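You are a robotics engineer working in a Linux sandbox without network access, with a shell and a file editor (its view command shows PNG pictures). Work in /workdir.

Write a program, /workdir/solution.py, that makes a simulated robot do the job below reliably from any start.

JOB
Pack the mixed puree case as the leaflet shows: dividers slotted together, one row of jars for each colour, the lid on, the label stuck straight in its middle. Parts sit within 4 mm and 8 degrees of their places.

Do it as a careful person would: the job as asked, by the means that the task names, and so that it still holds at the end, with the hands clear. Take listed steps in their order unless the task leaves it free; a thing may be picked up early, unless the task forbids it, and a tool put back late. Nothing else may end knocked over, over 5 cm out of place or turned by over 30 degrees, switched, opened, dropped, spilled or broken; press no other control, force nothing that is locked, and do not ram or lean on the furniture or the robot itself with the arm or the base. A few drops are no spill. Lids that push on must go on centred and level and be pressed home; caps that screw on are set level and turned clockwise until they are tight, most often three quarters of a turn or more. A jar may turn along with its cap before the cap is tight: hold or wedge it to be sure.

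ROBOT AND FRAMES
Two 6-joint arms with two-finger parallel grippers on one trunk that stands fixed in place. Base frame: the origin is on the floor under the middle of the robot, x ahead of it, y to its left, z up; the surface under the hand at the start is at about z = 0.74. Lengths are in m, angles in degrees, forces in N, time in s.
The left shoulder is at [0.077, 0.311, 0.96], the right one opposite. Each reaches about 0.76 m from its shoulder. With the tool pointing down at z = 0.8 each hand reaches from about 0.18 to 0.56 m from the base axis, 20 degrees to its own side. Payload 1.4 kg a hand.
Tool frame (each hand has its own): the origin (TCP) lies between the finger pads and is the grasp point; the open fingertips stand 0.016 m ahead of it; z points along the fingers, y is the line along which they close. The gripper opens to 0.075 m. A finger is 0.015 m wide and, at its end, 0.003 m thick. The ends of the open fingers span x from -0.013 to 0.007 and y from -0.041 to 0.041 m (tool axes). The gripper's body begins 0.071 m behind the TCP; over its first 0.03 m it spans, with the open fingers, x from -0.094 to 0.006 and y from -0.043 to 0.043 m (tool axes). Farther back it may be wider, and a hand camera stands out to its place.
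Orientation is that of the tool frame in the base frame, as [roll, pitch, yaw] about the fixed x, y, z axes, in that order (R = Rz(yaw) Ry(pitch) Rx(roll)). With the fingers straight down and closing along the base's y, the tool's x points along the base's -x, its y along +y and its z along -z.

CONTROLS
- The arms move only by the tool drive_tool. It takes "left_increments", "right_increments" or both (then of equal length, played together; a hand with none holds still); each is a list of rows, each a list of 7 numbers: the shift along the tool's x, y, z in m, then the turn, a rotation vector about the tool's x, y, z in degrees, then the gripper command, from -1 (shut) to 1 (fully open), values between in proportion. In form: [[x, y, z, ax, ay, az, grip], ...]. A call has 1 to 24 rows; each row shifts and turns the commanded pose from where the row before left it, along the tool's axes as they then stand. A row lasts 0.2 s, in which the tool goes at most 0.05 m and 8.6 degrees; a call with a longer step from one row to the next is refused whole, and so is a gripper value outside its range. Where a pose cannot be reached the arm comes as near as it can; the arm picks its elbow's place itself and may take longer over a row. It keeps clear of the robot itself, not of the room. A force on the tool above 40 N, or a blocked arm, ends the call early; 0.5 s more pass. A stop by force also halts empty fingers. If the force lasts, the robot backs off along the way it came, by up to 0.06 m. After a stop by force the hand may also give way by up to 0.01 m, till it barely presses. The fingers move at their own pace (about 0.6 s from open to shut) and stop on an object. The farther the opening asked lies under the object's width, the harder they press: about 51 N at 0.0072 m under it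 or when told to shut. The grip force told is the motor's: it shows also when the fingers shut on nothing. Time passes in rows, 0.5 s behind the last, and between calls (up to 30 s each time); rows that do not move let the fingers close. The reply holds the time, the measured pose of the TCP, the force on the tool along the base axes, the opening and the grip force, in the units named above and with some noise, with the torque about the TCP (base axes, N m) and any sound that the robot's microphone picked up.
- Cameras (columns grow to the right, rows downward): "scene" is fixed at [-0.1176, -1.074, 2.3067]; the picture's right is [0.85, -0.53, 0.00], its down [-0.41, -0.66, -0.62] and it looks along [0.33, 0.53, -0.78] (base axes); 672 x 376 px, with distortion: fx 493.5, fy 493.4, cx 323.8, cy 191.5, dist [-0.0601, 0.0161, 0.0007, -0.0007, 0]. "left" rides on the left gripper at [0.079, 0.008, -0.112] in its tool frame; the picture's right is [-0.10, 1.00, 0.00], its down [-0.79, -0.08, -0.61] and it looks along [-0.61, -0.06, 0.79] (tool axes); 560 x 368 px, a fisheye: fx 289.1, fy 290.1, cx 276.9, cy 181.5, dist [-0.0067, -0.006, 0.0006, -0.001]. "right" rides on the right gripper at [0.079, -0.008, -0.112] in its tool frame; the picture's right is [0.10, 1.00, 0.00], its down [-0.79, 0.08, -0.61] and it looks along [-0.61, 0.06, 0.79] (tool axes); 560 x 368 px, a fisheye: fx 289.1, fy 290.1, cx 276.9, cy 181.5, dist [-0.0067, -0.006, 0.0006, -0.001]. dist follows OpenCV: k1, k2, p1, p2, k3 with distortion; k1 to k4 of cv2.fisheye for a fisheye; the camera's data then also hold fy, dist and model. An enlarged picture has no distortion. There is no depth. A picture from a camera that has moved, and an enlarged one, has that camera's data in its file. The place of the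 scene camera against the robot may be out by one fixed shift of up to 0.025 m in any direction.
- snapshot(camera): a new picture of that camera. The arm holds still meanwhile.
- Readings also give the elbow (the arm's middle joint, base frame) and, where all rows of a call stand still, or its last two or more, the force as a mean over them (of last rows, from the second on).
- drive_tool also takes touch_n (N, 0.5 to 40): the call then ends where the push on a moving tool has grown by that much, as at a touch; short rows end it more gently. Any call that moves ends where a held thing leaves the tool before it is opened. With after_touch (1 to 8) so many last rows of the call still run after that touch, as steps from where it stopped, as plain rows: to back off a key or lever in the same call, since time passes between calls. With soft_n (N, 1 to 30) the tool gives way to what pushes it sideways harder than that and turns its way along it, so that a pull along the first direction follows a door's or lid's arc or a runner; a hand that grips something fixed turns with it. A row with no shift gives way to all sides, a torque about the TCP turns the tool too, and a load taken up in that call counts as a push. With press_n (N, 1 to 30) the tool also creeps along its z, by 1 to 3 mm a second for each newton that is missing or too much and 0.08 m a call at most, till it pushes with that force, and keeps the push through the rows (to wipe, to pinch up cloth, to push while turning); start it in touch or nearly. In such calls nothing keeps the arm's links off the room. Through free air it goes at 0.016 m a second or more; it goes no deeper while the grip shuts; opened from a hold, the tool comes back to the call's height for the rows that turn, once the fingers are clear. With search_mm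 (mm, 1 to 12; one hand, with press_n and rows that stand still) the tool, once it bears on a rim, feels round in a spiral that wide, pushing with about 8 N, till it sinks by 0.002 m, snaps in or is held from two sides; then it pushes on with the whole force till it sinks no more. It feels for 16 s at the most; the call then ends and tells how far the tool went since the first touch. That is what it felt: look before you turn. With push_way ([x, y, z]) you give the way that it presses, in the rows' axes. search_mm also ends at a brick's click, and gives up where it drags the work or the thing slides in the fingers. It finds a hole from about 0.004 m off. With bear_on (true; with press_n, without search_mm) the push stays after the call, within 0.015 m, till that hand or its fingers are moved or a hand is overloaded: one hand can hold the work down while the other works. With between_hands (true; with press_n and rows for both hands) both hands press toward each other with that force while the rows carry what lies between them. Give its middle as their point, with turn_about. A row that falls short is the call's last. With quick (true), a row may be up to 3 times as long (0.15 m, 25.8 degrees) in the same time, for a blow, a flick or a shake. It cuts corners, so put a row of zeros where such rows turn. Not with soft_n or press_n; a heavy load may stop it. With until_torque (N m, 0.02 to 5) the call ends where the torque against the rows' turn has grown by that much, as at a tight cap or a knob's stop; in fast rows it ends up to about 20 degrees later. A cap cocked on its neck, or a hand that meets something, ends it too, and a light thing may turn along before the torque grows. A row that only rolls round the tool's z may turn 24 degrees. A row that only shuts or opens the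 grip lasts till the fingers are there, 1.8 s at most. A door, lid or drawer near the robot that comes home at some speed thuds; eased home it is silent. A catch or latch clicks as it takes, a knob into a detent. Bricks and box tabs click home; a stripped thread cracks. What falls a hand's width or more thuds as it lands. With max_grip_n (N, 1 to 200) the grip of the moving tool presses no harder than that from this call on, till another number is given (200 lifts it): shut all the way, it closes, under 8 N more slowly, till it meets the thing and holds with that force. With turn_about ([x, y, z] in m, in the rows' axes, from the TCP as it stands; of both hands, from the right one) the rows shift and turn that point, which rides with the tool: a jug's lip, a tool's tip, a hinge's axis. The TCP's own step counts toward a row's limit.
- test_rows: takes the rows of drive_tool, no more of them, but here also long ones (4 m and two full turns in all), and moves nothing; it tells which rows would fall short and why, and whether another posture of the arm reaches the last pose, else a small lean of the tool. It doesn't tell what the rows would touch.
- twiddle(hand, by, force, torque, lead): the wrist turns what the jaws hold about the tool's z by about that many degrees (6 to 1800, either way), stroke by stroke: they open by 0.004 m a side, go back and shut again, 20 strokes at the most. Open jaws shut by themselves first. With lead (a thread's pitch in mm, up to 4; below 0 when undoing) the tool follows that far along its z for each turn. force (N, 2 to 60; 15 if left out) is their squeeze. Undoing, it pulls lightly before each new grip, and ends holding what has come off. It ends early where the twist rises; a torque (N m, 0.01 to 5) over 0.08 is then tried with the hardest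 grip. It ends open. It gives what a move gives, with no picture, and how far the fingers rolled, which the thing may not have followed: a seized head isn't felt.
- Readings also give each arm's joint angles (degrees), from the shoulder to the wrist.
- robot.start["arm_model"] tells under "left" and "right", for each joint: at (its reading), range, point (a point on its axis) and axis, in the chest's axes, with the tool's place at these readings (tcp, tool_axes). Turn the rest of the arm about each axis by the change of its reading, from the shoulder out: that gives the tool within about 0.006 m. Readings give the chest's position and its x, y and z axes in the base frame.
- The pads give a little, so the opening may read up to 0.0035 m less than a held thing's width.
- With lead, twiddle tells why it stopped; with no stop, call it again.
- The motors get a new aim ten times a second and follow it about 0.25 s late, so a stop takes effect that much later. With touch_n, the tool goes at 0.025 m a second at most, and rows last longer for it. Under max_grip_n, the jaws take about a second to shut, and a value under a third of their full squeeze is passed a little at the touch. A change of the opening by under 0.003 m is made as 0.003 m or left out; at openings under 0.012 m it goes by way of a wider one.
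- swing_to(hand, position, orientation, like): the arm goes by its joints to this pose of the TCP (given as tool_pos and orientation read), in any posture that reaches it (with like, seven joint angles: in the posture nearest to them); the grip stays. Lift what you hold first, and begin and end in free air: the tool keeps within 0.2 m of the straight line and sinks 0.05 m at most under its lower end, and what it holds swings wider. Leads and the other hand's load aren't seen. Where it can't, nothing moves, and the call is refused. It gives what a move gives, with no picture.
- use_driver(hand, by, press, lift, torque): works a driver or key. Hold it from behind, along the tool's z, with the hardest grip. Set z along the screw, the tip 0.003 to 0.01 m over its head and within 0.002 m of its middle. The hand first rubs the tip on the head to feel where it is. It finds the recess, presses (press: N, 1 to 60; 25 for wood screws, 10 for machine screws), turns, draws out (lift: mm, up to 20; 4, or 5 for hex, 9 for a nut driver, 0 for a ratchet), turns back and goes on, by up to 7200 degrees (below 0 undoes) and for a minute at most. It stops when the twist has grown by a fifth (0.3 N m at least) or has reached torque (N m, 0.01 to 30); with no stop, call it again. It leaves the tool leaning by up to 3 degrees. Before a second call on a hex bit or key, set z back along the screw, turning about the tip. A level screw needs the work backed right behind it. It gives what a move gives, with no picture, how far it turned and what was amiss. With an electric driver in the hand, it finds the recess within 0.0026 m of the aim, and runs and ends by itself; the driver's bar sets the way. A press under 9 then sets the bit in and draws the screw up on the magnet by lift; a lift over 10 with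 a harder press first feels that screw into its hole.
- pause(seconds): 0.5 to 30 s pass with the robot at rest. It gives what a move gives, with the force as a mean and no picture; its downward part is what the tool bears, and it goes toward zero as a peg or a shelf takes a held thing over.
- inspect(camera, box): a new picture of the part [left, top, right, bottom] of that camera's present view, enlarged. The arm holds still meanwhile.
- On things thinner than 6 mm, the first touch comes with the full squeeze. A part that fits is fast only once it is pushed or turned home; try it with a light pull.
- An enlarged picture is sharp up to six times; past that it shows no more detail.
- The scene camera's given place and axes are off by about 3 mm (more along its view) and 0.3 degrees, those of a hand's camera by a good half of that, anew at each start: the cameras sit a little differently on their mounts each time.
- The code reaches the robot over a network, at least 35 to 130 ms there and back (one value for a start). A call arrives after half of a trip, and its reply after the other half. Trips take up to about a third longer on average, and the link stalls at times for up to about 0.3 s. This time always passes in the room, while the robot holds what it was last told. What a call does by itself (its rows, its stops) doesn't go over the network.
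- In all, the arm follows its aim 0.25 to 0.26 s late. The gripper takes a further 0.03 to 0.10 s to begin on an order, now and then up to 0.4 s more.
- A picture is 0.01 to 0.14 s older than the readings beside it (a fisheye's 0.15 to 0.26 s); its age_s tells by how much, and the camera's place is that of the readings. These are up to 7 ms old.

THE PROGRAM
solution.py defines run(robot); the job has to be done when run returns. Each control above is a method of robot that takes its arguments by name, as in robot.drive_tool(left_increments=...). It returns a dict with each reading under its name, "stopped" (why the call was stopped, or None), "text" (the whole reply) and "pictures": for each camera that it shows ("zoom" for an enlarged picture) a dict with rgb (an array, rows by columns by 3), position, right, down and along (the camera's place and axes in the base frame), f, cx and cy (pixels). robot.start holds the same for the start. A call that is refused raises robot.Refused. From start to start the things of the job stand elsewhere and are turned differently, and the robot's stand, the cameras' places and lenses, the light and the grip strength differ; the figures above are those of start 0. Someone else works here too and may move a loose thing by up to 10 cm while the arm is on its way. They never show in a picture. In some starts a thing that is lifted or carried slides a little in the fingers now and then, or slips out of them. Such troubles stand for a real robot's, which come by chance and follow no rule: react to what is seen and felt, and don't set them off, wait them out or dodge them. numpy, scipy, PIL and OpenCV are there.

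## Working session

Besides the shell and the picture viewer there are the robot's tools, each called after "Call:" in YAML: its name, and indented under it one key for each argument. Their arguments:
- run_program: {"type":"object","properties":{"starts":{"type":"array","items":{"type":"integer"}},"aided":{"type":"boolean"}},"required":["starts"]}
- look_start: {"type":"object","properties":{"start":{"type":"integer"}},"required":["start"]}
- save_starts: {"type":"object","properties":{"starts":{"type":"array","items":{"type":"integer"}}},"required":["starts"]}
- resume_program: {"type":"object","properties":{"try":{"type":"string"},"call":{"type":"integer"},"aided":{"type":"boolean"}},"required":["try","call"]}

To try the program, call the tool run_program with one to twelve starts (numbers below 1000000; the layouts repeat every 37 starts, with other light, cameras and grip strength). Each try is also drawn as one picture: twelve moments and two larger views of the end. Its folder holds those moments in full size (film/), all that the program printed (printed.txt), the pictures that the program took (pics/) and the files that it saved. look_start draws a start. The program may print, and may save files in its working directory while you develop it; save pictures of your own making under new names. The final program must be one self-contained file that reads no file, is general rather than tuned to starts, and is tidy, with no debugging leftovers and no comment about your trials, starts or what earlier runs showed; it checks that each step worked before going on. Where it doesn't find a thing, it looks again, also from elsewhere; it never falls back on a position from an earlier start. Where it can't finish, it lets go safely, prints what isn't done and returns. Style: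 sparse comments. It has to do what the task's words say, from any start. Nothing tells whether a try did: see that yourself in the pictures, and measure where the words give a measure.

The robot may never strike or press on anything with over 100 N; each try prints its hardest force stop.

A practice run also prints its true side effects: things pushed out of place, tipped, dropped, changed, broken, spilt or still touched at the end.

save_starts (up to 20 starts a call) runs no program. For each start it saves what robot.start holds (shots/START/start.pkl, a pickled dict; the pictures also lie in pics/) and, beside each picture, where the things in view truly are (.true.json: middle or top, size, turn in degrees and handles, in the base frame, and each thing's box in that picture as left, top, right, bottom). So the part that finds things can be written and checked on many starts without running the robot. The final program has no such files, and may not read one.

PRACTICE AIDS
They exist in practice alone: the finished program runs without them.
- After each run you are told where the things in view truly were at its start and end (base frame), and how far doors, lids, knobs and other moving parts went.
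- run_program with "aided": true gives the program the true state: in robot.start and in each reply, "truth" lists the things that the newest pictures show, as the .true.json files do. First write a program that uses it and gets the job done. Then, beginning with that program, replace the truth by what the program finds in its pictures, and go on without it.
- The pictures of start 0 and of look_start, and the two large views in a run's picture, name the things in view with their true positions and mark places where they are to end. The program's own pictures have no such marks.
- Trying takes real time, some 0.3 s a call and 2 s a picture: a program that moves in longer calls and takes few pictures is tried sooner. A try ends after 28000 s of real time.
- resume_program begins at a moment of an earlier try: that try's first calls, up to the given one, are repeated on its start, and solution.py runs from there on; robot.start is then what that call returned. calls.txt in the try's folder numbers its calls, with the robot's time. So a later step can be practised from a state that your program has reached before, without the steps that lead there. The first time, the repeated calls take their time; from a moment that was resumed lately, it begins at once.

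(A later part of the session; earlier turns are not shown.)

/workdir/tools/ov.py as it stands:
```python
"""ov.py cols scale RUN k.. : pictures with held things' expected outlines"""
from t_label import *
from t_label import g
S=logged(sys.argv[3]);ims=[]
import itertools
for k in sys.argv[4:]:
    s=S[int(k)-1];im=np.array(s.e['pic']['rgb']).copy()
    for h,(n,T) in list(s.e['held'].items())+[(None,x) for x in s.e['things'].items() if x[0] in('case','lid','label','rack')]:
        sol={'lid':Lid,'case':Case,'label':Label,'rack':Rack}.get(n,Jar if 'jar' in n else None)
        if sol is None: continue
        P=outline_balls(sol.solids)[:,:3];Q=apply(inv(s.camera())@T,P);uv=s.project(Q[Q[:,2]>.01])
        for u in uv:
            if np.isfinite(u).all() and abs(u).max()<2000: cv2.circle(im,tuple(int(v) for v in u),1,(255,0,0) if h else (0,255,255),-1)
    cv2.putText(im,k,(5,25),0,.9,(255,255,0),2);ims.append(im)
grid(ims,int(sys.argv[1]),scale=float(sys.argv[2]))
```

Call:
run_program:
  starts: [42,39,45,52,40,50]
  aided: true

```text
start 42: the program ran to its end; ended at 2463 s after 1577 calls; force stops 0; side effects: none; picture: runs/057_start42/film.png
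truly, at the start (base frame, m): puree case middle [0.499, -0.073, 0.777], turned -89.0 degrees; long divider strip middle [0.346, -0.315, 0.772], turned -89.0 degrees; long divider strip middle [0.376, -0.315, 0.772], turned -89.0 degrees; short divider strip middle [0.406, -0.314, 0.773], turned -89.0 degrees; short divider strip middle [0.436, -0.314, 0.773], turned -89.0 degrees; short divider strip middle [0.466, -0.313, 0.773], turned -89.0 degrees; puree jar middle [0.65, 0.142, 0.774], turned -42.0 degrees; puree jar middle [0.367, 0.246, 0.774], turned -92.0 degrees; puree jar middle [0.354, -0.092, 0.774], turned 27.0 degrees; puree jar middle [0.359, 0.156, 0.774], turned -15.0 degrees; puree jar middle [0.465, 0.5, 0.774], turned 74.0 degrees; puree jar middle [0.449, 0.117, 0.774], turned 19.0 degrees; puree jar middle [0.678, -0.012, 0.774], turned -152.0 degrees; puree jar middle [0.378, 0.346, 0.774], turned 104.0 degrees; puree jar middle [0.481, 0.389, 0.774], turned -68.0 degrees; puree jar middle [0.559, 0.339, 0.774], turned -90.0 degrees
truly, at the end (base frame, m): puree case middle [0.524, -0.092, 0.777], turned -87.0 degrees; case lid middle [0.525, -0.091, 0.804], turned -87.0 degrees; case label middle [0.523, -0.092, 0.818], turned -86.0 degrees; strip holder middle [0.409, -0.314, 0.752], turned -89.0 degrees; lid rest middle [0.59, -0.41, 0.767], turned -91.0 degrees

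start 39: the program ran to its end; ended at 1672 s after 1065 calls; force stops 0; side effects: none; picture: runs/057_start39/film.png
truly, at the start (base frame, m): puree case middle [0.474, -0.023, 0.777], turned -94.0 degrees; long divider strip middle [0.353, -0.337, 0.772], turned -102.0 degrees; long divider strip middle [0.382, -0.344, 0.772], turned -102.0 degrees; short divider strip middle [0.412, -0.35, 0.773], turned -102.0 degrees; short divider strip middle [0.441, -0.356, 0.773], turned -102.0 degrees; short divider strip middle [0.47, -0.362, 0.773], turned -102.0 degrees; puree jar middle [0.483, 0.519, 0.774], turned -169.0 degrees; puree jar middle [0.653, 0.126, 0.774], turned 127.0 degrees; puree jar middle [0.416, 0.231, 0.774], turned -89.0 degrees; puree jar middle [0.543, 0.311, 0.774], turned -117.0 degrees; puree jar middle [0.411, 0.437, 0.774], turned -169.0 degrees; puree jar middle [0.655, 0.216, 0.774], turned -61.0 degrees; puree jar middle [0.504, 0.225, 0.774], turned -111.0 degrees; puree jar middle [0.385, 0.151, 0.774], turned 161.0 degrees; puree jar middle [0.534, 0.404, 0.774], turned -42.0 degrees; puree jar middle [0.669, 0.506, 0.774], turned 80.0 degrees
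truly, at the end (base frame, m): puree case middle [0.478, -0.021, 0.777], turned -94.0 degrees; case lid middle [0.477, -0.019, 0.804], turned -94.0 degrees; case label middle [0.476, -0.02, 0.818], turned -94.0 degrees; strip holder middle [0.412, -0.35, 0.752], turned -102.0 degrees; nozzle cap middle [0.452, 0.675, 0.749], turned -55.0 degrees; nozzle cap middle [0.382, 0.715, 0.749], turned -95.0 degrees; nozzle cap middle [0.452, 0.76, 0.749], turned -75.0 degrees; lid rest middle [0.647, -0.332, 0.767], turned -97.0 degrees

start 45: the program ran to its end; ended at 1540 s after 1009 calls; force stops 0; side effects: none; picture: runs/057_start45/film.png
truly, at the start (base frame, m): puree case middle [0.393, -0.03, 0.777], turned 162.0 degrees; long divider strip middle [0.296, -0.292, 0.772], turned -97.0 degrees; long divider strip middle [0.325, -0.296, 0.772], turned -97.0 degrees; short divider strip middle [0.355, -0.3, 0.773], turned -97.0 degrees; short divider strip middle [0.385, -0.303, 0.773], turned -97.0 degrees; short divider strip middle [0.415, -0.307, 0.773], turned -97.0 degrees; puree jar middle [0.606, 0.069, 0.774], turned -175.0 degrees; puree jar middle [0.389, 0.416, 0.774], turned 36.0 degrees; puree jar middle [0.308, 0.316, 0.774], turned 92.0 degrees; puree jar middle [0.528, 0.213, 0.774], turned -130.0 degrees; puree jar middle [0.29, 0.406, 0.774], turned 36.0 degrees; puree jar middle [0.465, 0.543, 0.774], turned -11.0 degrees; puree jar middle [0.623, 0.21, 0.774], turned 10.0 degrees; puree jar middle [0.383, 0.152, 0.774], turned 33.0 degrees; puree jar middle [0.536, 0.441, 0.774], turned 39.0 degrees; puree jar middle [0.355, 0.507, 0.774], turned -159.0 degrees
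truly, at the end (base frame, m): puree case middle [0.394, -0.03, 0.777], turned 161.0 degrees; case lid middle [0.395, -0.03, 0.804], turned -19.0 degrees; case label middle [0.396, -0.028, 0.818], turned 162.0 degrees; strip holder middle [0.358, -0.3, 0.752], turned -97.0 degrees; nozzle cap middle [0.402, 0.675, 0.749], turned -55.0 degrees; nozzle cap middle [0.332, 0.715, 0.749], turned -95.0 degrees; lid rest middle [0.568, -0.342, 0.767], turned -97.0 degrees; nozzle cap middle [0.402, 0.76, 0.749], turned -75.0 degrees; nozzle cap middle [0.332, 0.8, 0.749], turned -115.0 degrees

start 52: the program ran to its end; ended at 1800 s after 1008 calls; force stops 0; side effects: none; picture: runs/057_start52/film.png
truly, at the start (base frame, m): puree case middle [0.547, -0.121, 0.777], turned -93.0 degrees; long divider strip middle [0.419, -0.418, 0.772], turned -99.0 degrees; long divider strip middle [0.449, -0.422, 0.772], turned -99.0 degrees; short divider strip middle [0.478, -0.427, 0.773], turned -99.0 degrees; short divider strip middle [0.508, -0.432, 0.773], turned -99.0 degrees; short divider strip middle [0.538, -0.436, 0.773], turned -99.0 degrees; puree jar middle [0.474, 0.239, 0.774], turned 95.0 degrees; puree jar middle [0.586, 0.118, 0.774], turned 11.0 degrees; puree jar middle [0.406, 0.394, 0.774], turned 118.0 degrees; puree jar middle [0.676, 0.085, 0.774], turned 173.0 degrees; puree jar middle [0.395, 0.269, 0.774], turned 90.0 degrees; puree jar middle [0.695, -0.021, 0.774], turned -105.0 degrees; puree jar middle [0.508, 0.42, 0.774], turned -14.0 degrees; puree jar middle [0.401, -0.197, 0.774], turned -155.0 degrees; puree jar middle [0.615, 0.29, 0.774], turned 53.0 degrees; puree jar middle [0.399, 0.116, 0.774],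 turned -54.0 degrees
truly, at the end (base frame, m): puree case middle [0.534, -0.099, 0.777], turned -94.0 degrees; long divider strip middle [0.563, -0.1, 0.77], turned 86.0 degrees; long divider strip middle [0.505, -0.095, 0.77], turned 86.0 degrees; short divider strip middle [0.53, -0.154, 0.769], turned -4.0 degrees; short divider strip middle [0.534, -0.098, 0.769], turned -4.0 degrees; short divider strip middle [0.539, -0.041, 0.769], turned -5.0 degrees; puree jar middle [0.474, 0.239, 0.774], turned 95.0 degrees; puree jar middle [0.586, 0.118, 0.774], turned 11.0 degrees; puree jar middle [0.406, 0.394, 0.774], turned 118.0 degrees; puree jar middle [0.676, 0.085, 0.774], turned 173.0 degrees; puree jar middle [0.527, -0.183, 0.778], turned 114.0 degrees; puree jar middle [0.695, -0.021, 0.774], turned -105.0 degrees; puree jar middle [0.537, -0.07, 0.778], turned -77.0 degrees; puree jar middle [0.542, -0.014, 0.778], turned 163.0 degrees; puree jar middle [0.596, -0.017, 0.778], turned 2.0 degrees; puree jar middle [0.592, -0.073, 0.778], turned -72.0 degrees
Not done: green jar 4, orange jar 1, orange jar 2, orange jar 3, orange jar 4, lid, label. Gave up because the green jar 4 is not where it was.

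start 40: the program ran to its end; ended at 1730 s after 1132 calls; force stops 0; side effects: none; picture: runs/057_start40/film.png
truly, at the start (base frame, m): puree case middle [0.563, -0.067, 0.777], turned -2.0 degrees; long divider strip middle [0.34, -0.339, 0.772], turned -96.0 degrees; long divider strip middle [0.369, -0.343, 0.772], turned -96.0 degrees; short divider strip middle [0.399, -0.346, 0.773], turned -96.0 degrees; short divider strip middle [0.429, -0.35, 0.773], turned -96.0 degrees; short divider strip middle [0.459, -0.353, 0.773], turned -96.0 degrees; puree jar middle [0.552, 0.255, 0.774], turned -74.0 degrees; puree jar middle [0.528, 0.348, 0.774], turned 146.0 degrees; puree jar middle [0.365, -0.15, 0.774], turned 87.0 degrees; puree jar middle [0.44, 0.12, 0.774], turned -116.0 degrees; puree jar middle [0.477, 0.255, 0.774], turned -97.0 degrees; puree jar middle [0.628, 0.085, 0.774], turned 175.0 degrees; puree jar middle [0.528, 0.099, 0.774], turned 21.0 degrees; puree jar middle [0.417, 0.501, 0.774], turned 139.0 degrees; puree jar middle [0.626, 0.173, 0.774], turned -121.0 degrees; puree jar middle [0.353, 0.219, 0.774], turned -79.0 degrees
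truly, at the end (base frame, m): puree case middle [0.525, -0.067, 0.777], turned -20.0 degrees; case lid middle [0.526, -0.066, 0.804], turned -20.0 degrees; case label middle [0.527, -0.063, 0.818], turned 160.0 degrees; strip holder middle [0.425, -0.357, 0.752], turned -90.0 degrees; nozzle cap middle [0.382, 0.665, 0.749], turned -95.0 degrees; nozzle cap middle [0.452, 0.625, 0.749], turned -55.0 degrees; nozzle cap middle [0.452, 0.71, 0.749], turned -75.0 degrees; nozzle cap middle [0.382, 0.75, 0.749], turned -115.0 degrees; lid rest middle [0.621, -0.398, 0.767], turned -93.0 degrees

start 50: the program ran to its end; ended at 1646 s after 1082 calls; force stops 0; side effects: none; picture: runs/057_start50/film.png
truly, at the start (base frame, m): puree case middle [0.584, -0.188, 0.777], turned -97.0 degrees; long divider strip middle [0.394, -0.468, 0.772], turned -86.0 degrees; long divider strip middle [0.424, -0.466, 0.772], turned -86.0 degrees; short divider strip middle [0.454, -0.464, 0.773], turned -86.0 degrees; short divider strip middle [0.484, -0.461, 0.773], turned -86.0 degrees; short divider strip middle [0.514, -0.459, 0.773], turned -86.0 degrees; puree jar middle [0.541, 0.273, 0.774], turned 27.0 degrees; puree jar middle [0.428, 0.363, 0.774], turned -132.0 degrees; puree jar middle [0.511, 0.099, 0.774], turned 173.0 degrees; puree jar middle [0.409, -0.258, 0.774], turned -125.0 degrees; puree jar middle [0.429, 0.235, 0.774], turned 24.0 degrees; puree jar middle [0.639, 0.189, 0.774], turned 114.0 degrees; puree jar middle [0.416, 0.15, 0.774], turned 80.0 degrees; puree jar middle [0.404, -0.03, 0.774], turned 144.0 degrees; puree jar middle [0.746, 0.341, 0.774], turned 53.0 degrees; puree jar middle [0.594, 0.075, 0.774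], turned -173.0 degrees
truly, at the end (base frame, m): puree case middle [0.463, -0.182, 0.777], turned -74.0 degrees; case lid middle [0.464, -0.182, 0.804], turned -74.0 degrees; case label middle [0.462, -0.182, 0.818], turned -75.0 degrees; strip holder middle [0.453, -0.464, 0.752], turned -85.0 degrees; lid rest middle [0.643, -0.475, 0.767], turned -90.0 degrees
```

```bash
cd /workdir; ls; ls runs | tail -20; wc -l src/*.py solution.py
```

```text
calib.pkl
layouts
pairs.pkl
pics
runs
shots
solution.py
src
start0
tools
054_start18
055_start16
056_start37
056_start39
056_start40
056_start41
056_start42
056_start43
056_start44
056_start45
056_start46
056_start48
056_start50
056_start52
057_start39
057_start40
057_start42
057_start45
057_start50
057_start52
   232 src/arm.py
   409 src/bench.py
    71 src/dbg.py
    57 src/find.py
   182 src/jars.py
    98 src/job.py
   110 src/kin.py
   209 src/label.py
   222 src/lid.py
   244 src/models.py
   170 src/right.py
    96 src/room.py
   204 src/shift.py
   125 src/shot.py
    63 src/stray.py
   133 src/strips.py
   115 src/track.py
    44 src/view.py
    87 src/world.py
    30 src/x0.py
    81 src/x1.py
    34 src/x2.py
     0 src/x3.py
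    22 src/x4.py
    11 src/x5.py
    39 src/x6.py
    40 src/xb.py
    24 src/xh.py
    26 src/xp.py
     9 src/xr.py
    44 src/xs.py
    42 src/xt.py
    42 src/xv.py
  2871 solution.py
  6186 total
```

```bash
cd /workdir; grep -E " (note|stopped|clear|direct) " runs/057_start52/log.txt | cut -c1-220 | head -60; cat runs/057_start52/printed.txt | head
```

```text
#18/43 clear green jar 3 [550. 200. 740.]
#20/49 note trouble the green jar 3 is not where it was
#34/86 clear green jar 2 [550. 200. 740.]
#41/105 note slide left (0.5405 -0.1241 0.7400|[ 0.   0.  87.1]) (0.5259 -0.0935 0.7400|[ 0.   0.  87.3]) (0.1165 0.0711 0.0736|[180.  40.  90.])
#87/367 direct purple jar 2 right 32 (0.6 0.894 0) (1.25 0.577 0) [ 28.5 -57. ]
#93/413 direct purple jar 4 right 32 (0.633 0.771 0) (1.33 0.483 0) [-28.5 -57. ]
#99/454 direct purple jar 1 right 40 (1.25 0.872 0) (2.33 -0.84 0) [-85.5 -57. ]
#105/498 direct purple jar 3 left 40 (0.894 -0.0207 0) (3.84 -0.896 0.009) [ 85.5 -57. ]
#111/537 direct green jar 1 left 40 (0.951 0.265 0) (1.3 -0.845 0) [28.5 -0. ]
#117/579 direct green jar 2 left 40 (0.949 -0.2 0) (2.2 -1.46 0) [85.5 -0. ]
#123/619 direct green jar 3 right 56 (1.46 1.05 0) (3.16 1.46 0.003) [-85.5  -0. ]
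#129/668 direct green jar 4 left 64 (2.13 -0.474 0) (2.54 -0.221 0) [-28.5  -0. ]
#132/676 note trouble the green jar 4 is not where it was
#146/715 direct green jar 4 left 64 (2.13 -0.475 0) (2.54 -0.221 0) [-28.5  -0. ]
#149/722 note trouble the green jar 4 is not where it was
#163/761 direct green jar 4 left 64 (2.13 -0.475 0) (2.54 -0.222 0) [-28.5  -0. ]
#166/768 note trouble the green jar 4 is not where it was
#186/819 direct green jar 4 left 64 (2.13 -0.475 0) (2.54 -0.222 0) [-28.5  -0. ]
#189/826 note trouble the green jar 4 is not where it was
#209/878 direct green jar 4 left 64 (2.13 -0.476 0) (2.54 -0.222 0) [-28.5  -0. ]
#212/885 note trouble the green jar 4 is not where it was
#232/936 direct green jar 4 left 64 (2.13 -0.475 0) (2.54 -0.222 0) [-28.5  -0. ]
#235/943 note trouble the green jar 4 is not where it was
#255/995 direct green jar 4 left 64 (2.13 -0.475 0) (2.54 -0.222 0) [-28.5  -0. ]
#258/1002 note trouble the green jar 4 is not where it was
Not done: green jar 4, orange jar 1, orange jar 2, orange jar 3, orange jar 4, lid, label. Gave up because the green jar 4 is not where it was.
```

```bash
cd /workdir; cat src/jars.py
```

```text
PAD = pose([-.004, 0, .008])
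TILTS = (8, 16, 24, 32, 40, 48, 56, 64)
WIDE_JAWS, EASED_JAWS = .064, .048
AROUND = np.array([(0, 0), (3.5, 0), (-3.5, 0), (0, 3), (0, -3), (6.5, 0), (-6.5, 0)]) / 1000


def on_cap(P, heading, tilt):
    """The hand's pose on the cap of a jar that stands at P."""
    lowest = 1 / max(cos(D(tilt)) / .008, abs(sin(D(tilt))) / .01)
    return pose(np.add(P, [0, 0, .0562 + lowest]), aim(heading, D(tilt))) @ inv(PAD)


def held_tilt(in_hand):
    return atan2(-in_hand[0, 2], -in_hand[2, 2])


def carrying(in_hand, P, heading, lean=0.):
    """The hand's pose that has a held jar's foot at P, the jar leaning toward the heading."""
    R = aim(heading, held_tilt(in_hand) - lean)
    return pose(P - R @ in_hand[:3, 3], R)


class Jars(Dividers):
    """Carries the jars into their cells, by way of the table where no one arm can."""

    def cells(self, colour):
        c = self.case
        row = self.far_side * (1 - list(Jar.HUES).index(colour))
        return [pose([(i - 1.5) * c.PITCH, row * c.PITCH, c.FLOOR]) for i in range(4)]

    def holds(self, arm, room, P, opening, drops=(0,), rise=.095):
        """For each tilt, the best way to hold a jar at P: its cost, heading and height."""
        for tilt in TILTS if np.hypot(P[0] - .06, P[1] - .3 * SIDE[arm.hand]) < .73 else ():
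            best = 9,
            for turn in sorted(range(-90, 91, 10), key=abs):
                heading = radial(arm.hand, P) + D(turn)
                T = on_cap(P, heading, tilt)
                cost = abs(turn) / 90 + abs(tilt - 16) / 30
                if cost > best[0] or not self.reaches(arm, T, rise):
                    continue
                for drop in drops:
                    gap = self.leeway(arm, room, raised(T, drop), opening)
                    if gap > .0008:
                        best = min(best, (cost + drop / .006 + .003 / gap, heading, drop))
            if len(best) == 3:
                yield (arm, tilt), best

    def picks(self, jar, P=None):
        P = self.where(jar)[:3, 3] if P is None else P
        return dict(way for arm in self.arms.values() for way in self.holds(arm, self.room(arm, [jar], True), P, WIDE_JAWS + .004))

    def puts(self, cell):
        P = (self.where(self.case) @ cell)[:3, 3]
        for arm in (self.right, self.left):
            yield from self.holds(arm, self.room(arm, alone=True), P, EASED_JAWS - .002, np.arange(0, .019, .003), .09)

    def free_spots(self, jar):
        """Clear places on the table, well inside the ground that the job's things stood on."""
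        room = self.room(self.left, [jar], True)
        hull = ConvexHull(self.ground).equations
        spots = [np.array([x, y, TABLE]) for x in np.arange(.25, .63, .025) for y in np.arange(-.45, .5, .025)]
        return [P for P in spots if (hull[:, :2] @ P[:2] + hull[:, 2]).max() < 0
                and room.gap(np.array([[*P[:2], z, .0255] for z in (.75, .79)]), 0) > .035]

    def plan_detour(self, jar, picks, puts):
        """A spot where one hold can set the jar down and another can take it on."""
        def rough(P):
            return min(max(np.hypot(P[0] - .06, P[1] - .3 * SIDE[arm.hand]), .38) for arm, _ in picks) ** 2 + \
                min(max(np.hypot(P[0] - .06, P[1] - .3 * SIDE[arm.hand]), .38) for arm, _ in puts) ** 2
        plans = []
        for P in sorted(self.free_spots(jar), key=rough)[:40:2]:
            there = self.picks(jar, P)
            first, second = [[(ways[k][0] + there[k][0], k) for k in ways if k in there] for ways in (picks, puts)]
            if first and second:
                cost, key = min(first, key=lambda way: way[0])
                plans.append((cost + min(way[0] for way in second), key, P, there[key][1]))
            if len(plans) == 4:
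                break
        return min(plans, key=lambda plan: plan[0])[1:] if plans else None

    def lift_jar(self, arm, jar, heading, tilt):
        def grip(shot, share):
            self.cal.loosen(jar.name)
            if not self.check(shot, jar, share):
                raise Trouble(f'the {jar.name} is not where it was')
            return on_cap(self.where(jar)[:3, 3], heading, tilt)
        self.park(arm.partner)
        arm.fingers(WIDE_JAWS)
        P = self.where(jar)[:3, 3]
        shot = self.look(arm, P + [0, 0, .05], .19, np.degrees(heading - radial(arm.hand, P)), min(tilt + 25, 60))
        self.travel(arm, raised(grip(shot, .55), .035))
        arm.line(raised(grip(self.picture(arm), .4), .002), .008)
        T = grip(self.picture(arm), .4)
        arm.settle(T, .0015)
        LOG('on cap', arm.miss(T)[0] * 1e3)
        width = arm.fingers(0, 50, 4)
        LOG('width', width)
        if not .04 < width < .047:
            arm.fingers(WIDE_JAWS, rows=3)
            raise Trouble(f'the fingers missed the cap of the {jar.name}')
        self.take(arm, jar)
        self.standing.remove(jar)
        arm.came = [raised(T, .04), T, raised(T, .09)]
        arm.line(raised(arm.tool(), .09), .012)

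    def cell_jar(self, arm, jar, cell, heading, drop):
        def goal(height, offset=(0, 0)):
            return carrying(arm.in_hand, apply(self.where(self.case) @ cell, [*offset, height]), heading)
        self.travel(arm, goal(.088))
        inward = -np.sign(cell[:2, 3]) * (abs(cell[:2, 3]) > .05)
        around = AROUND @ rz(yaw_of(self.where(self.case)) - heading)[:2, :2]
        for offsets in (around[:3], around):
            self.line_up(arm)
            try:
                self.feel_down(arm, goal, (.08, .066, .063), arm.in_hand[:3, 3], offsets + .002 * inward)
                self.feel_down(arm, goal, (.06, max(drop + .003, .018), drop), arm.in_hand[:3, 3], offsets - .001 * inward)
                break
            except Caught:
                arm.line(goal(.088), .006)
        else:
            raise Trouble(f'the {jar.name} does not go into its cell')
        self.packed[jar] = cell
        self.let_go(arm, EASED_JAWS)
        self.cal.loosen('case')
        arm.line(raised(arm.tool(), .06), .01)
        shot = self.look(arm, self.where(jar)[:3, 3] + [0, 0, .068], .24, 0, 30)
        self.confirm(arm, self.case, shot)
        if not jar.shows_cap(shot, self.where(jar)):
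            raise Trouble(f'the {jar.name} is not seen in its cell')

    def stand_jar(self, arm, jar, P, heading):
        self.travel(arm, carrying(arm.in_hand, P + [0, 0, .088], heading))
        self.measure_held(self.picture(arm))
        arm.through([carrying(arm.in_hand, P + [0, 0, z], heading) for z in (.012, -.001)], .007)
        self.let_go(arm, WIDE_JAWS)
        self.stand(jar, pose(P))
        arm.line(raised(arm.tool(), .06), .01)
        if not self.check(self.picture(arm), jar, .55):
            raise Trouble(f'the {jar.name} does not stand where it was put')

    def open_cells(self, colour):
        return [c for c in self.cells(colour) if not any(np.allclose(c, T) for T in self.packed.values())]

    def count_cells(self, shots):
        """Bring the list of packed jars in line with the caps that are seen in the cells."""
        for colour in Jar.HUES:
            jars = [jar for jar in self.jars if jar.colour == colour and jar not in (self.left.held, self.right.held)]
            known = [self.packed.pop(jar) for jar in jars if jar in self.packed]
            jars.sort(key=lambda jar: jar in self.standing)
            for cell in self.cells(colour):
                seen = {jars[0].shows_cap(shot, self.where(self.case) @ cell) for shot in shots} if jars else {False}
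                if True in seen or (False not in seen and any(np.allclose(cell, T) for T in known)):
                    self.packed[jars.pop(0)] = cell
        self.standing = [thing for thing in self.standing if thing not in self.packed]

    def pack_jar(self):
        """Bring the next jar into its row, or a step nearer to it."""
        colour = next(jar.colour for jar in self.jars if jar not in self.packed)
        jars = [jar for jar in self.standing if isinstance(jar, Jar) and jar.colour == colour]
        if not jars:
            raise Trouble(f'a {colour} jar is not to be seen')
        cells = self.open_cells(colour)
        picks, puts = [self.picks(jar) for jar in jars], [dict(self.puts(cell)) for cell in cells]
        best = [[min(((a[k][0] + b[k][0], k) for k in a if k in b), key=lambda way: way[0], default=(15, None))
                 for b in puts] for a in picks]
        costs = np.array([[way[0] for way in row] for row in best])
        i, j = min(zip(*linear_sum_assignment(costs)), key=lambda pair: costs[pair] + 50 * (not picks[pair[0]]))
        key = best[i][j][1]
        if key:
            LOG('direct', jars[i].name, key[0].hand, key[1], picks[i][key], puts[j][key], cells[j][:2, 3] * 1e3)
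            self.lift_jar(key[0], jars[i], picks[i][key][1], key[1])
            self.cell_jar(key[0], jars[i], cells[j], *puts[j][key][1:])
            return
        plan = picks[i] and puts[j] and self.plan_detour(jars[i], picks[i], puts[j])
        if not plan:
            raise Trouble(f'there is no way to bring the {jars[i].name} to its cell')
        key, P, heading = plan
        LOG('detour', jars[i].name, key[0].hand, key[1], P * 1e3)
        self.lift_jar(key[0], jars[i], picks[i][key][1], key[1])
        self.stand_jar(key[0], jars[i], P, heading)
```

```bash
cd /workdir; cat src/bench.py
```

```text
D = np.radians
TIP, TOE = pose([-.001, 0, .016]), pose([.006, 0, .016])
HALF_TURN = pose(R=rz(np.pi))
ROUGH = np.diag([.007, .007, .01, .04, .04, .05]) ** 2
TRUNK = block(-.3, .08, -.1, .1, 0, 1.6), block(-.3, .164, -.36, .36, 0, .86)
VIEWS = sorted((abs(dl) / 20 + abs(dt) / 40 + abs(dd) / .06 + (22 - off) / 12, dl, dt, dd, off) for dl in range(-25, 50, 5)
               for dt in range(-120, 121, 15) for dd in (0, -.04, .04, .08, .14, .2) for off in (22, 12))
WIDE = [(.28, .45, 1., 8, 8), (.44, .32, .99, 5, 10), (.28, .14, 1., -12, 8)]
MORE = [(.42, .46, .98, -45, 15), (.42, .12, .98, 35, 15), (.54, .3, .98, -15, 22), (.36, .3, 1., 50, 12), (.36, .3, 1., -50, 12)]


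def yaw_of(T):
    return np.arctan2(T[1, 0], T[0, 0])


def radial(hand, P):
    return np.arctan2(P[1] - .3 * SIDE[hand], P[0] - .06)


def raised(T, by):
    return shifted(T, [0, 0, by])


def joint_path(hand, stops):
    path = []
    for p, q in zip(stops, stops[1:]):
        far = np.linalg.norm(fk(hand, q)[:3, 3] - fk(hand, p)[:3, 3])
        n = int(max(abs(q - p).max() / .09, far / .03)) + 2
        s = np.arange(1, n + 1) / n
        path += [p + (q - p) * k for k in .5 * s + .5 * s * s * (3 - 2 * s)]


class Bench:
    """Knows where things are, and moves the arms among them."""

    def __init__(self, robot):
        self.robot = robot
        self.arms = {hand: Arm(robot, hand) for hand in SIDE}
        self.left, self.right = self.arms['left'], self.arms['right']
        self.left.partner, self.right.partner = self.right, self.left
        self.cal = Calibration(self.arms)
        self.strips = [Strip(i) for i in range(5)]
        self.case, self.rack, self.lid, self.label = Case(), Rack(self.strips), Lid(), Label()
        self.jars, self.standing, self.packed, self.strays, self.margin = [], [], {}, {}, .06
        self.surveyed = self.arranged = self.lid_on = self.closed = self.stuck = False
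        self.troubles = 0

    def where(self, thing):
        if thing in self.packed:
            return self.where(self.case) @ self.packed[thing]
        if thing in self.strays:
            return self.strays[thing]
        if thing is self.case and self.closed:
            return raised(self.where(self.lid), TABLE - self.lid.z)
        if thing in self.rack.strips:
            return self.where(self.rack) @ thing.in_rack
        return self.cal.place(thing.name)

    def stand(self, thing, T, spread=.008):
        self.cal.put(thing.name, pose([*T[:2, 3], thing.z], T[:3, :3]), spread, height=thing.lift)
        if thing not in self.standing:
            self.standing.append(thing)

    def room(self, arm, skip=(), alone=False, coming=()):
        """What is in a hand's way; with the other arm, also at its coming poses, unless alone."""
        things = self.standing + list(self.packed) + (self.rack.strips if self.rack in self.standing else [])
        things = [(t, self.where(t)) for t in things if t not in skip]
        blocks = [(T, s) for t, T in things if not isinstance(t, Jar) for s in t.solids]
        if 'label' in self.cal.slots:
            blocks.append((self.cal.place('label'), DISPENSER))
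        blocks += [(pose(), solid) for solid in TRUNK] + [(T, t.hull) for t, T in self.strays.items() if t not in skip]
        other = arm.partner
        postures = [] if alone else [other.link()] + [other.solve(T)[0] for T in coming]
        balls = [ball for q in postures for ball in (*thinned(self.balls(other, q)), *arm_balls(other.hand, q))]
        return Room(blocks, [T[:3, 3] for t, T in things if isinstance(t, Jar)], balls)

    def balls(self, arm, q):
        own = hand_balls(arm.hand, round(arm.opening * 1000))
        if arm.held:
            own = np.r_[own, carry(arm.in_hand, outline_balls(arm.held.solids))]
        return carry(true_tool(arm.hand, q, arm.err), own)

    def gap(self, arm, room, q):
        balls = self.balls(arm, q)
        return min(room.gap(np.r_[balls, arm_balls(arm.hand, q)]), shoulder_gap(arm.hand, balls))

    def leeway(self, arm, room, T, opening):
        balls = carry(T, hand_balls(arm.hand, round(opening * 1000)))
        return min(room.gap(balls), shoulder_gap(arm.hand, balls))

    def fits(self, arm, room, T, opening, margin):
        return self.leeway(arm, room, T, opening) > margin

    def allows(self, arm, room, T, opening, margin):
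        if not (self.reaches(arm, T) and self.fits(arm, room, T, opening, margin)):
            return False
        return room.gap(arm_balls(arm.hand, arm.solve(T)[0])) > margin

    def reaches(self, arm, T, rise=0., margin=None):
        margin = margin or self.margin
        return arm.solve(T)[1] > margin and (not rise or arm.solve(raised(T, rise))[1] > margin)

    def tight(self):
        """A copy that plans up to the joints' limits."""
        trial = copy(self)
        trial.margin = .005
        return trial

    def take(self, arm, thing):
        T = inv(arm.tool()) @ self.where(thing)
        if isinstance(thing, Jar):
            T[1, 3] -= apply(T, [0, 0, .062])[1]
        arm.held, arm.in_hand, arm.first = thing, T, (self.picture(arm), T)

    def measure_held(self, shot):
        arm = shot.arm
        T = arm.held.held(arm.first[0], shot, arm.first[1])
        if T is not None:
            arm.in_hand = T
        return T is not None

    def line_up(self, arm):
        """Measure the held thing and the case in one picture; else the other hand looks for the case."""
        shot, other = self.picture(arm), arm.partner
        self.measure_held(shot)
        spread = self.cal.P.copy()
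        self.cal.loosen('case')
        if not self.check(shot, self.case, .6):
            self.cal.P = spread
            seen = self.check(self.look(other, self.where(self.case)[:3, 3] + [0, 0, .06], .3, 0, 40), self.case, .45)
            self.park(other)
            if not seen:
                raise Trouble('the case is not where it was')

    def feel_down(self, arm, goal, heights, point, offsets, step=.004):
        """Lower goal(height, offset) from the first height past the second to the third; gives the offset that went in."""
        start, past, end = heights
        for k, offset in enumerate(offsets):
            arm.line(goal(start, offset), .004)
            arm.settle(goal(start, offset), .001, point, 3 * (k > 0))
            now = arm.sink(lambda height: goal(height, offset), start, end, point, step)
            if now < past:
                return offset
            LOG('note', 'caught', arm.held.name, now, np.multiply(offset, 1e3))
            start = now + .007
            arm.line(goal(start, offset), .003)
        raise Caught(f'the {arm.held.name} is caught on its way')

    def let_go(self, arm, opening):
        arm.held = None
        arm.fingers(opening, rows=3)

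    def put_back(self, arm):
        """Set the held thing down by the way it came."""
        free, *way = arm.came
        self.travel(arm, way[-1])
        arm.through(way[::-1], .005)
        self.let_go(arm, arm.opening + .016)
        arm.line(free, .006)

    def touches(self, arms, points, depth):
        """The ways in which a hand reaches some points with its fingertips, the steepest first."""
        for turn, tilt, arm in product((0, 30, -30, 60, -60, 90, -90), (16, 24, 32, 40, 48, 56), arms):
            R = aim(radial(arm.hand, np.mean(points, 0)) + D(turn), D(tilt))
            poses = [pose(P, R) @ inv(TOE) for P in points]
            if all(self.reaches(arm, raised(T, -depth), depth + .04) for T in poses):
                yield arm, poses

    def press(self, points, depth, drag=(0, 0, 0)):
        """Press on some points with shut fingers."""
        arm, poses = next(self.touches((self.right, self.left), points, depth), (None, None))
        if arm is None:
            raise Trouble('no hand reaches the place to press on')
        self.park(arm.partner)
        arm.fingers(0, 20)
        self.travel(arm, raised(poses[0], .03))
        for T in poses:
            arm.line(raised(T, .008), .008)
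            arm.through([raised(T, -depth), shifted(raised(T, -depth), drag)], .003, 3)
            LOG('press', arm.miss(T, TOE[:3, 3])[0] * 1e3)
            arm.line(raised(arm.tool(), .01), .004)
        arm.line(raised(arm.tool(), .03), .008)
        arm.fingers(.075)

    def travel(self, arm, T):
        """Go to a pose by the joints, round whatever is in the way."""
        if not arm.synced:
            arm.sync()
        (b, space), a, A = arm.solve(T), arm.link(), arm.tool()
        if space < -.05:
            raise Trouble('a pose is out of reach')
        room = self.room(arm)
        need = min(.02, self.gap(arm, room, a) - .002, self.gap(arm, room, b) - .002)
        yaw = (a[0] + b[0]) / 2
        hub = pose([.06 + .34 * np.cos(yaw), .3 * SIDE[arm.hand] + .34 * np.sin(yaw), .98], aim(yaw, .4))
        straight = [pose(A[:3, 3] + s * (T - A)[:3, 3], between(A, T, s)[:3, :3]) for s in np.arange(1, 7) / 7]

        def routes():
            for rise, middle in product((0, .04, .08, .12), ([], [hub], straight)):
                vias = [raised(P, rise) for P in [A][:rise > 0] + middle + [T][:rise > 0]]
                yield joint_path(arm.hand, [a] + [q for q, space in map(arm.solve, vias) if space > 0] + [b])
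            rng = np.random.default_rng(0)
            for _ in range(150):
                bow = np.sin(np.linspace(0, np.pi, len(best) + 1))[1:, None] ** rng.uniform(.6, 1.5) * rng.normal(0, .12, 6)
                yield np.clip(best + bow, np.minimum(LO + .05, best), np.maximum(np.minimum(HI - .05, FOLDED), best))
        best, widest = None, -1
        for path in routes():
            gap = min(self.gap(arm, room, q) for q in path)
            if gap > widest:
                best, widest = path, gap
            if widest >= need:
                break
        if widest < min(need, .004) - .002:
            raise Trouble('there is no free way for the arm')
        arm.follow(best, still=2)

    def post(self, arm, x, y, z, heading, tilt):
        side = SIDE[arm.hand]
        return pose([x, y * side, z], aim(D(heading) * side, D(tilt)))

    def park(self, arm):
        T = arm.came[-1] if arm.held in (self.lid, self.label) else self.post(arm, *WIDE[0])
        if np.linalg.norm(arm.tool()[:3, 3] - T[:3, 3]) > .03:
            self.travel(arm, T)

    def withdraw(self, arm):
        """Lift a hand straight up until it is clear of everything."""
        for _ in range(6):
            T = raised(arm.tool(), .025)
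            if self.gap(arm, self.room(arm, alone=True), arm.link()) > .02 or not self.reaches(arm, T):
                return
            room = self.room(arm)
            if ball_gap(thinned(self.balls(arm, arm.solve(T)[0])), room.balls) < .02:
                return
            arm.line(T, .008)

    def picture(self, arm):
        return Shot(self.robot.snapshot(camera=arm.hand)['pictures'][arm.hand], arm)

    def viewpoints(self, arm, P, dist, turn, lean, coming=()):
        """Free poses that show a point from about that distance, side and slant, the best first, with their costs."""
        room = self.room(arm, coming=coming)
        for cost, dl, dt, dd, off in VIEWS:
            h, l = radial(arm.hand, P) + D(turn + dt), D(lean + dl)
            R = aim(h, l - D(off))
            eye = P - (dist + dd) * np.array([np.sin(l) * np.cos(h), np.sin(l) * np.sin(h), -np.cos(l)])
            T = pose(eye - R @ arm.mount[:3, 3], R)
            if l < D(63) and min(T[2, 3], eye[2] - .01) > .855 and self.allows(arm, room, T, .075, .022) and room.shows(eye, P):
                yield cost, T

    def viewpoint(self, *view):
        for _, T in self.viewpoints(*view):
            return T
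        raise Trouble('there is nowhere to look from')

    def look(self, arm, P, dist=.24, turn=0, lean=30):
        self.travel(arm, self.viewpoint(arm, np.asarray(P), dist, turn, lean))
        return self.picture(arm)

    def check(self, shot, thing, share=None, cover=None):
        """Whether the picture shows a standing thing where it should be; refines all that is known."""
        T, cov = self.cal.expect(shot, thing.name)
        fit = fit_thing(shot, thing, T, 2 * cov, self.room(shot.arm, [thing], True) if isinstance(thing, Jar) else cover)
        ok = bool(fit) and fit['share'] > (share or thing.least) and fit['odd'] < thing.odd
        LOG('check', shot.hand, thing.name, fit)
        if ok:
            self.cal.learn(shot, thing.name, fit)
        return ok

    def spot(self, thing, shots):
        """Find a thing anew in some pictures; at first only round where it has stood."""
        known = thing.name in self.cal.slots
        near = self.where(thing)[:2, 3] if known and self.troubles < 2 else None
        found = [(v, T, shot) for shot in shots for v, T in search(shot, thing.level, thing.pattern, D(thing.yaws), near)]
        fits = []
        for value, T, shot in sorted(found, key=lambda f: -f[0])[:7]:
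            T = pose([*T[:2, 3], thing.z], T[:3, :3])
            if known and T[:3, 0] @ self.where(thing)[:3, 0] < 0:
                T = T @ HALF_TURN
            fit = fit_thing(shot, thing, inv(shot.camera()) @ T, ROUGH) if value > thing.likely else None
            LOG('spot', shot.hand, thing.name, fit, value, T)
            if fit and fit['share'] > thing.share:
                fits.append((fit['share'] + value / 2, T, shot, fit))
        if fits:
            _, T, shot, fit = max(fits, key=lambda f: f[0])
            self.stand(thing, T, .03)
            if np.linalg.norm(fit['T'][:3, 3]) < thing.near:
                self.cal.learn(shot, thing.name, fit)
        return bool(fits)

    def seek(self, arm, thing, shots):
        """Find a thing in the given pictures, else from other places."""
        if self.spot(thing, shots):
            return
        for view in WIDE + MORE:
            self.travel(arm, self.post(arm, *view))
            if self.spot(thing, [self.picture(arm)]):
                return
        raise Trouble(f'the {thing.name} is not to be seen')

    def confirm(self, arm, thing, shot):
        if not self.check(shot, thing):
            self.cal.loosen(thing.name, .007, .05)
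            if not self.check(shot, thing, thing.share):
                self.seek(arm, thing, [shot])

    def tour(self, arm, views):
        shots = []
        for view in views:
            self.travel(arm, self.post(arm, *view))
            shots.append(self.picture(arm))
        return shots

    def circle(self, arm, thing, views):
        shots = []
        for turn, lean, dist in views:
            shots.append(self.look(arm, [*self.where(thing)[:2, 3], thing.level], dist, turn, lean))
            self.confirm(arm, thing, shots[-1])
        return shots

    def outlook(self, eye, T, thing, coming):
        """How well a hand at T would see a thing, and what the other hand holds in its coming poses; 0 to 1."""
        arm, camera, own = eye.partner, T @ eye.mount, carry(T, hand_balls(eye.hand, 75))

        def share(thing, W, balls):
            seat = apply(inv(W), camera[:3, 3])
            return in_view(camera, apply(W, thing.edges(seat)[::2, :3]), balls).mean() * min(1, thing.facing(seat) / .45)
        other = hand_balls(arm.hand, round(arm.opening * 1000))
        held = min(share(arm.held, P @ arm.in_hand, np.r_[own, carry(P, other), arm_balls(arm.hand, arm.solve(P)[0])]) for P in coming)
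        return held * min(1, share(thing, self.where(thing), own) / .6)

    def stand_by(self, eye, thing, point, view, coming):
        """Confirm a thing's place from where the other hand's coming work at a point of it can be watched, if it can."""
        eye.fingers(.075)
        self.cal.loosen(thing.name)
        dist, turn, lean = view
        for _ in range(3):
            W, poses, best = self.where(thing), coming(), (-9, None)
            for cost, T in self.viewpoints(eye, apply(W, point), dist, turn + (0, 45, -45)[self.troubles % 3], lean, poses):
                if 1 - cost / 15 < best[0]:
                    break
                best = max(best, (self.outlook(eye, T, thing, poses) - cost / 15, T), key=lambda way: way[0])
            if best[1] is None:
                return False
            LOG('outlook', self.outlook(eye, best[1], thing, poses), best[0])
            self.travel(eye, best[1])
            self.confirm(eye, thing, self.picture(eye))
            if max(np.linalg.norm(difference(A, B)[:3]) for A, B in ((W, self.where(thing)), (best[1], eye.tool()))) < .012:
                break
        return True

    def watch(self, arm, shot, spread):
        """Measure how a hand holds its thing, in a picture from the other hand; whether that worked."""
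        fit = fit_thing(shot, arm.held, inv(shot.camera()) @ arm.tool() @ arm.in_hand, seen_from(arm.in_hand, spread))
        LOG('watch', arm.held.name, fit)
        if fit and fit['share'] > .5:
            arm.in_hand = inv(arm.tool()) @ shot.camera() @ fit['T']
            return True
        return False

    def count_jars(self, shots):
        """List the jars that stand on the table."""
        self.standing = [t for t in self.standing if not isinstance(t, Jar)]
        for colour in Jar.HUES:
            free = [jar for jar in self.jars if jar.colour == colour and jar not in self.packed]
            for value, p, _ in find_jars(shots, colour, 10):
                covered = any((abs(apply(inv(self.where(t)), [*p, 0])[:2]) < [.125, .095]).all()
                              for t in (self.lid, self.case) if t in self.standing)
                if free and value > .55 and not covered:
                    self.stand(free[0], pose([*p, TABLE]))
                    near = sorted(shots, key=lambda s: np.linalg.norm(s.camera()[:2, 3] - p))
                    if sum(self.check(shot, free[0], .62) for shot in near) > (value < .75):
                        free.pop(0)
                    else:
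                        self.standing.remove(free[0])
        return all(jar in self.standing or jar in self.packed for jar in self.jars)

    def survey(self):
        left, right = self.left, self.right
        self.jars = [Jar(colour, i) for colour in Jar.HUES for i in range(4)]
        seen_left = self.tour(left, WIDE[::-1])
        wide = self.tour(right, WIDE)
        left.mount, right.mount = true_mount(seen_left), true_mount(wide)
        self.seek(right, self.case, wide)
        close = self.circle(right, self.case, [(0, 28, .26), (55, 28, .24), (-50, 28, .24), (0, 48, .22), (15, 20, .19)])
        for shot in wide:
            self.check(shot, self.case)
        self.seek(right, self.rack, wide)
        close += self.circle(right, self.rack, [(0, 30, .22)])
        self.seek(right, self.lid, wide + close[-1:])
        self.park(right)
        seen_left += self.circle(left, self.case, [(0, 45, .28), (-40, 45, .28), (35, 35, .26)])
        for shot in seen_left[:3]:
            self.check(shot, self.case)
        seen_left += self.tour(left, MORE[:2])
        self.seek(left, self.label, seen_left)
        seen_left += self.circle(left, self.label, [(0, 35, .18)])
        shots = wide + close + seen_left
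        if not self.count_jars(shots):
            shots += self.tour(left, MORE[2:])
            self.count_jars(shots)
        self.park(left)
        C = self.where(self.case)
        self.far_side = np.sign(C[0, 1] + .3 * C[1, 1])
        self.ground = np.array([self.where(t)[:2, 3] for t in self.standing])
        self.surveyed = True
```

```bash
cd /workdir; awk -F'[#/ ]' '$2>=129 && $2<=134' runs/057_start52/log.txt | cut -c1-240 | head -40; cd tools; timeout 200 python ov.py 2 1 057_start52 130 131 132 133
```

```text
#129/668 check right case n103/103 odd0.5 d[-0.3  1.3  0.1] [-0. -0.  0.]
#129/668 cap green jar 3 n36/48 odd0.5 d[0.1 0.6 0.5] [-0.  0.  0.] 1 1
#129/668 state 7
#129/668 direct green jar 4 left 64 (2.13 -0.474 0) (2.54 -0.221 0) [-28.5  -0. ]
#130/672 check left green jar 4 n52/60 odd0.5 d[-0.1  0.8 -0.3] [0. 0. 0.]
#131/674 check left green jar 4 n21/23 odd0.4 d[-0.4 -0.6 -0.3] [ 0.  0. -0.]
#132/676 note trouble the green jar 4 is not where it was
#132/676 state 7
#133/684 check right case n107/107 odd0.3 d[-1.5 -0.7 -0.1] [ 0.   0.  -0.1]
#134/686 check right case n101/101 odd1.6 d[ 1.7  0.5 -0.1] [ 0.  -0.   0.1]
```

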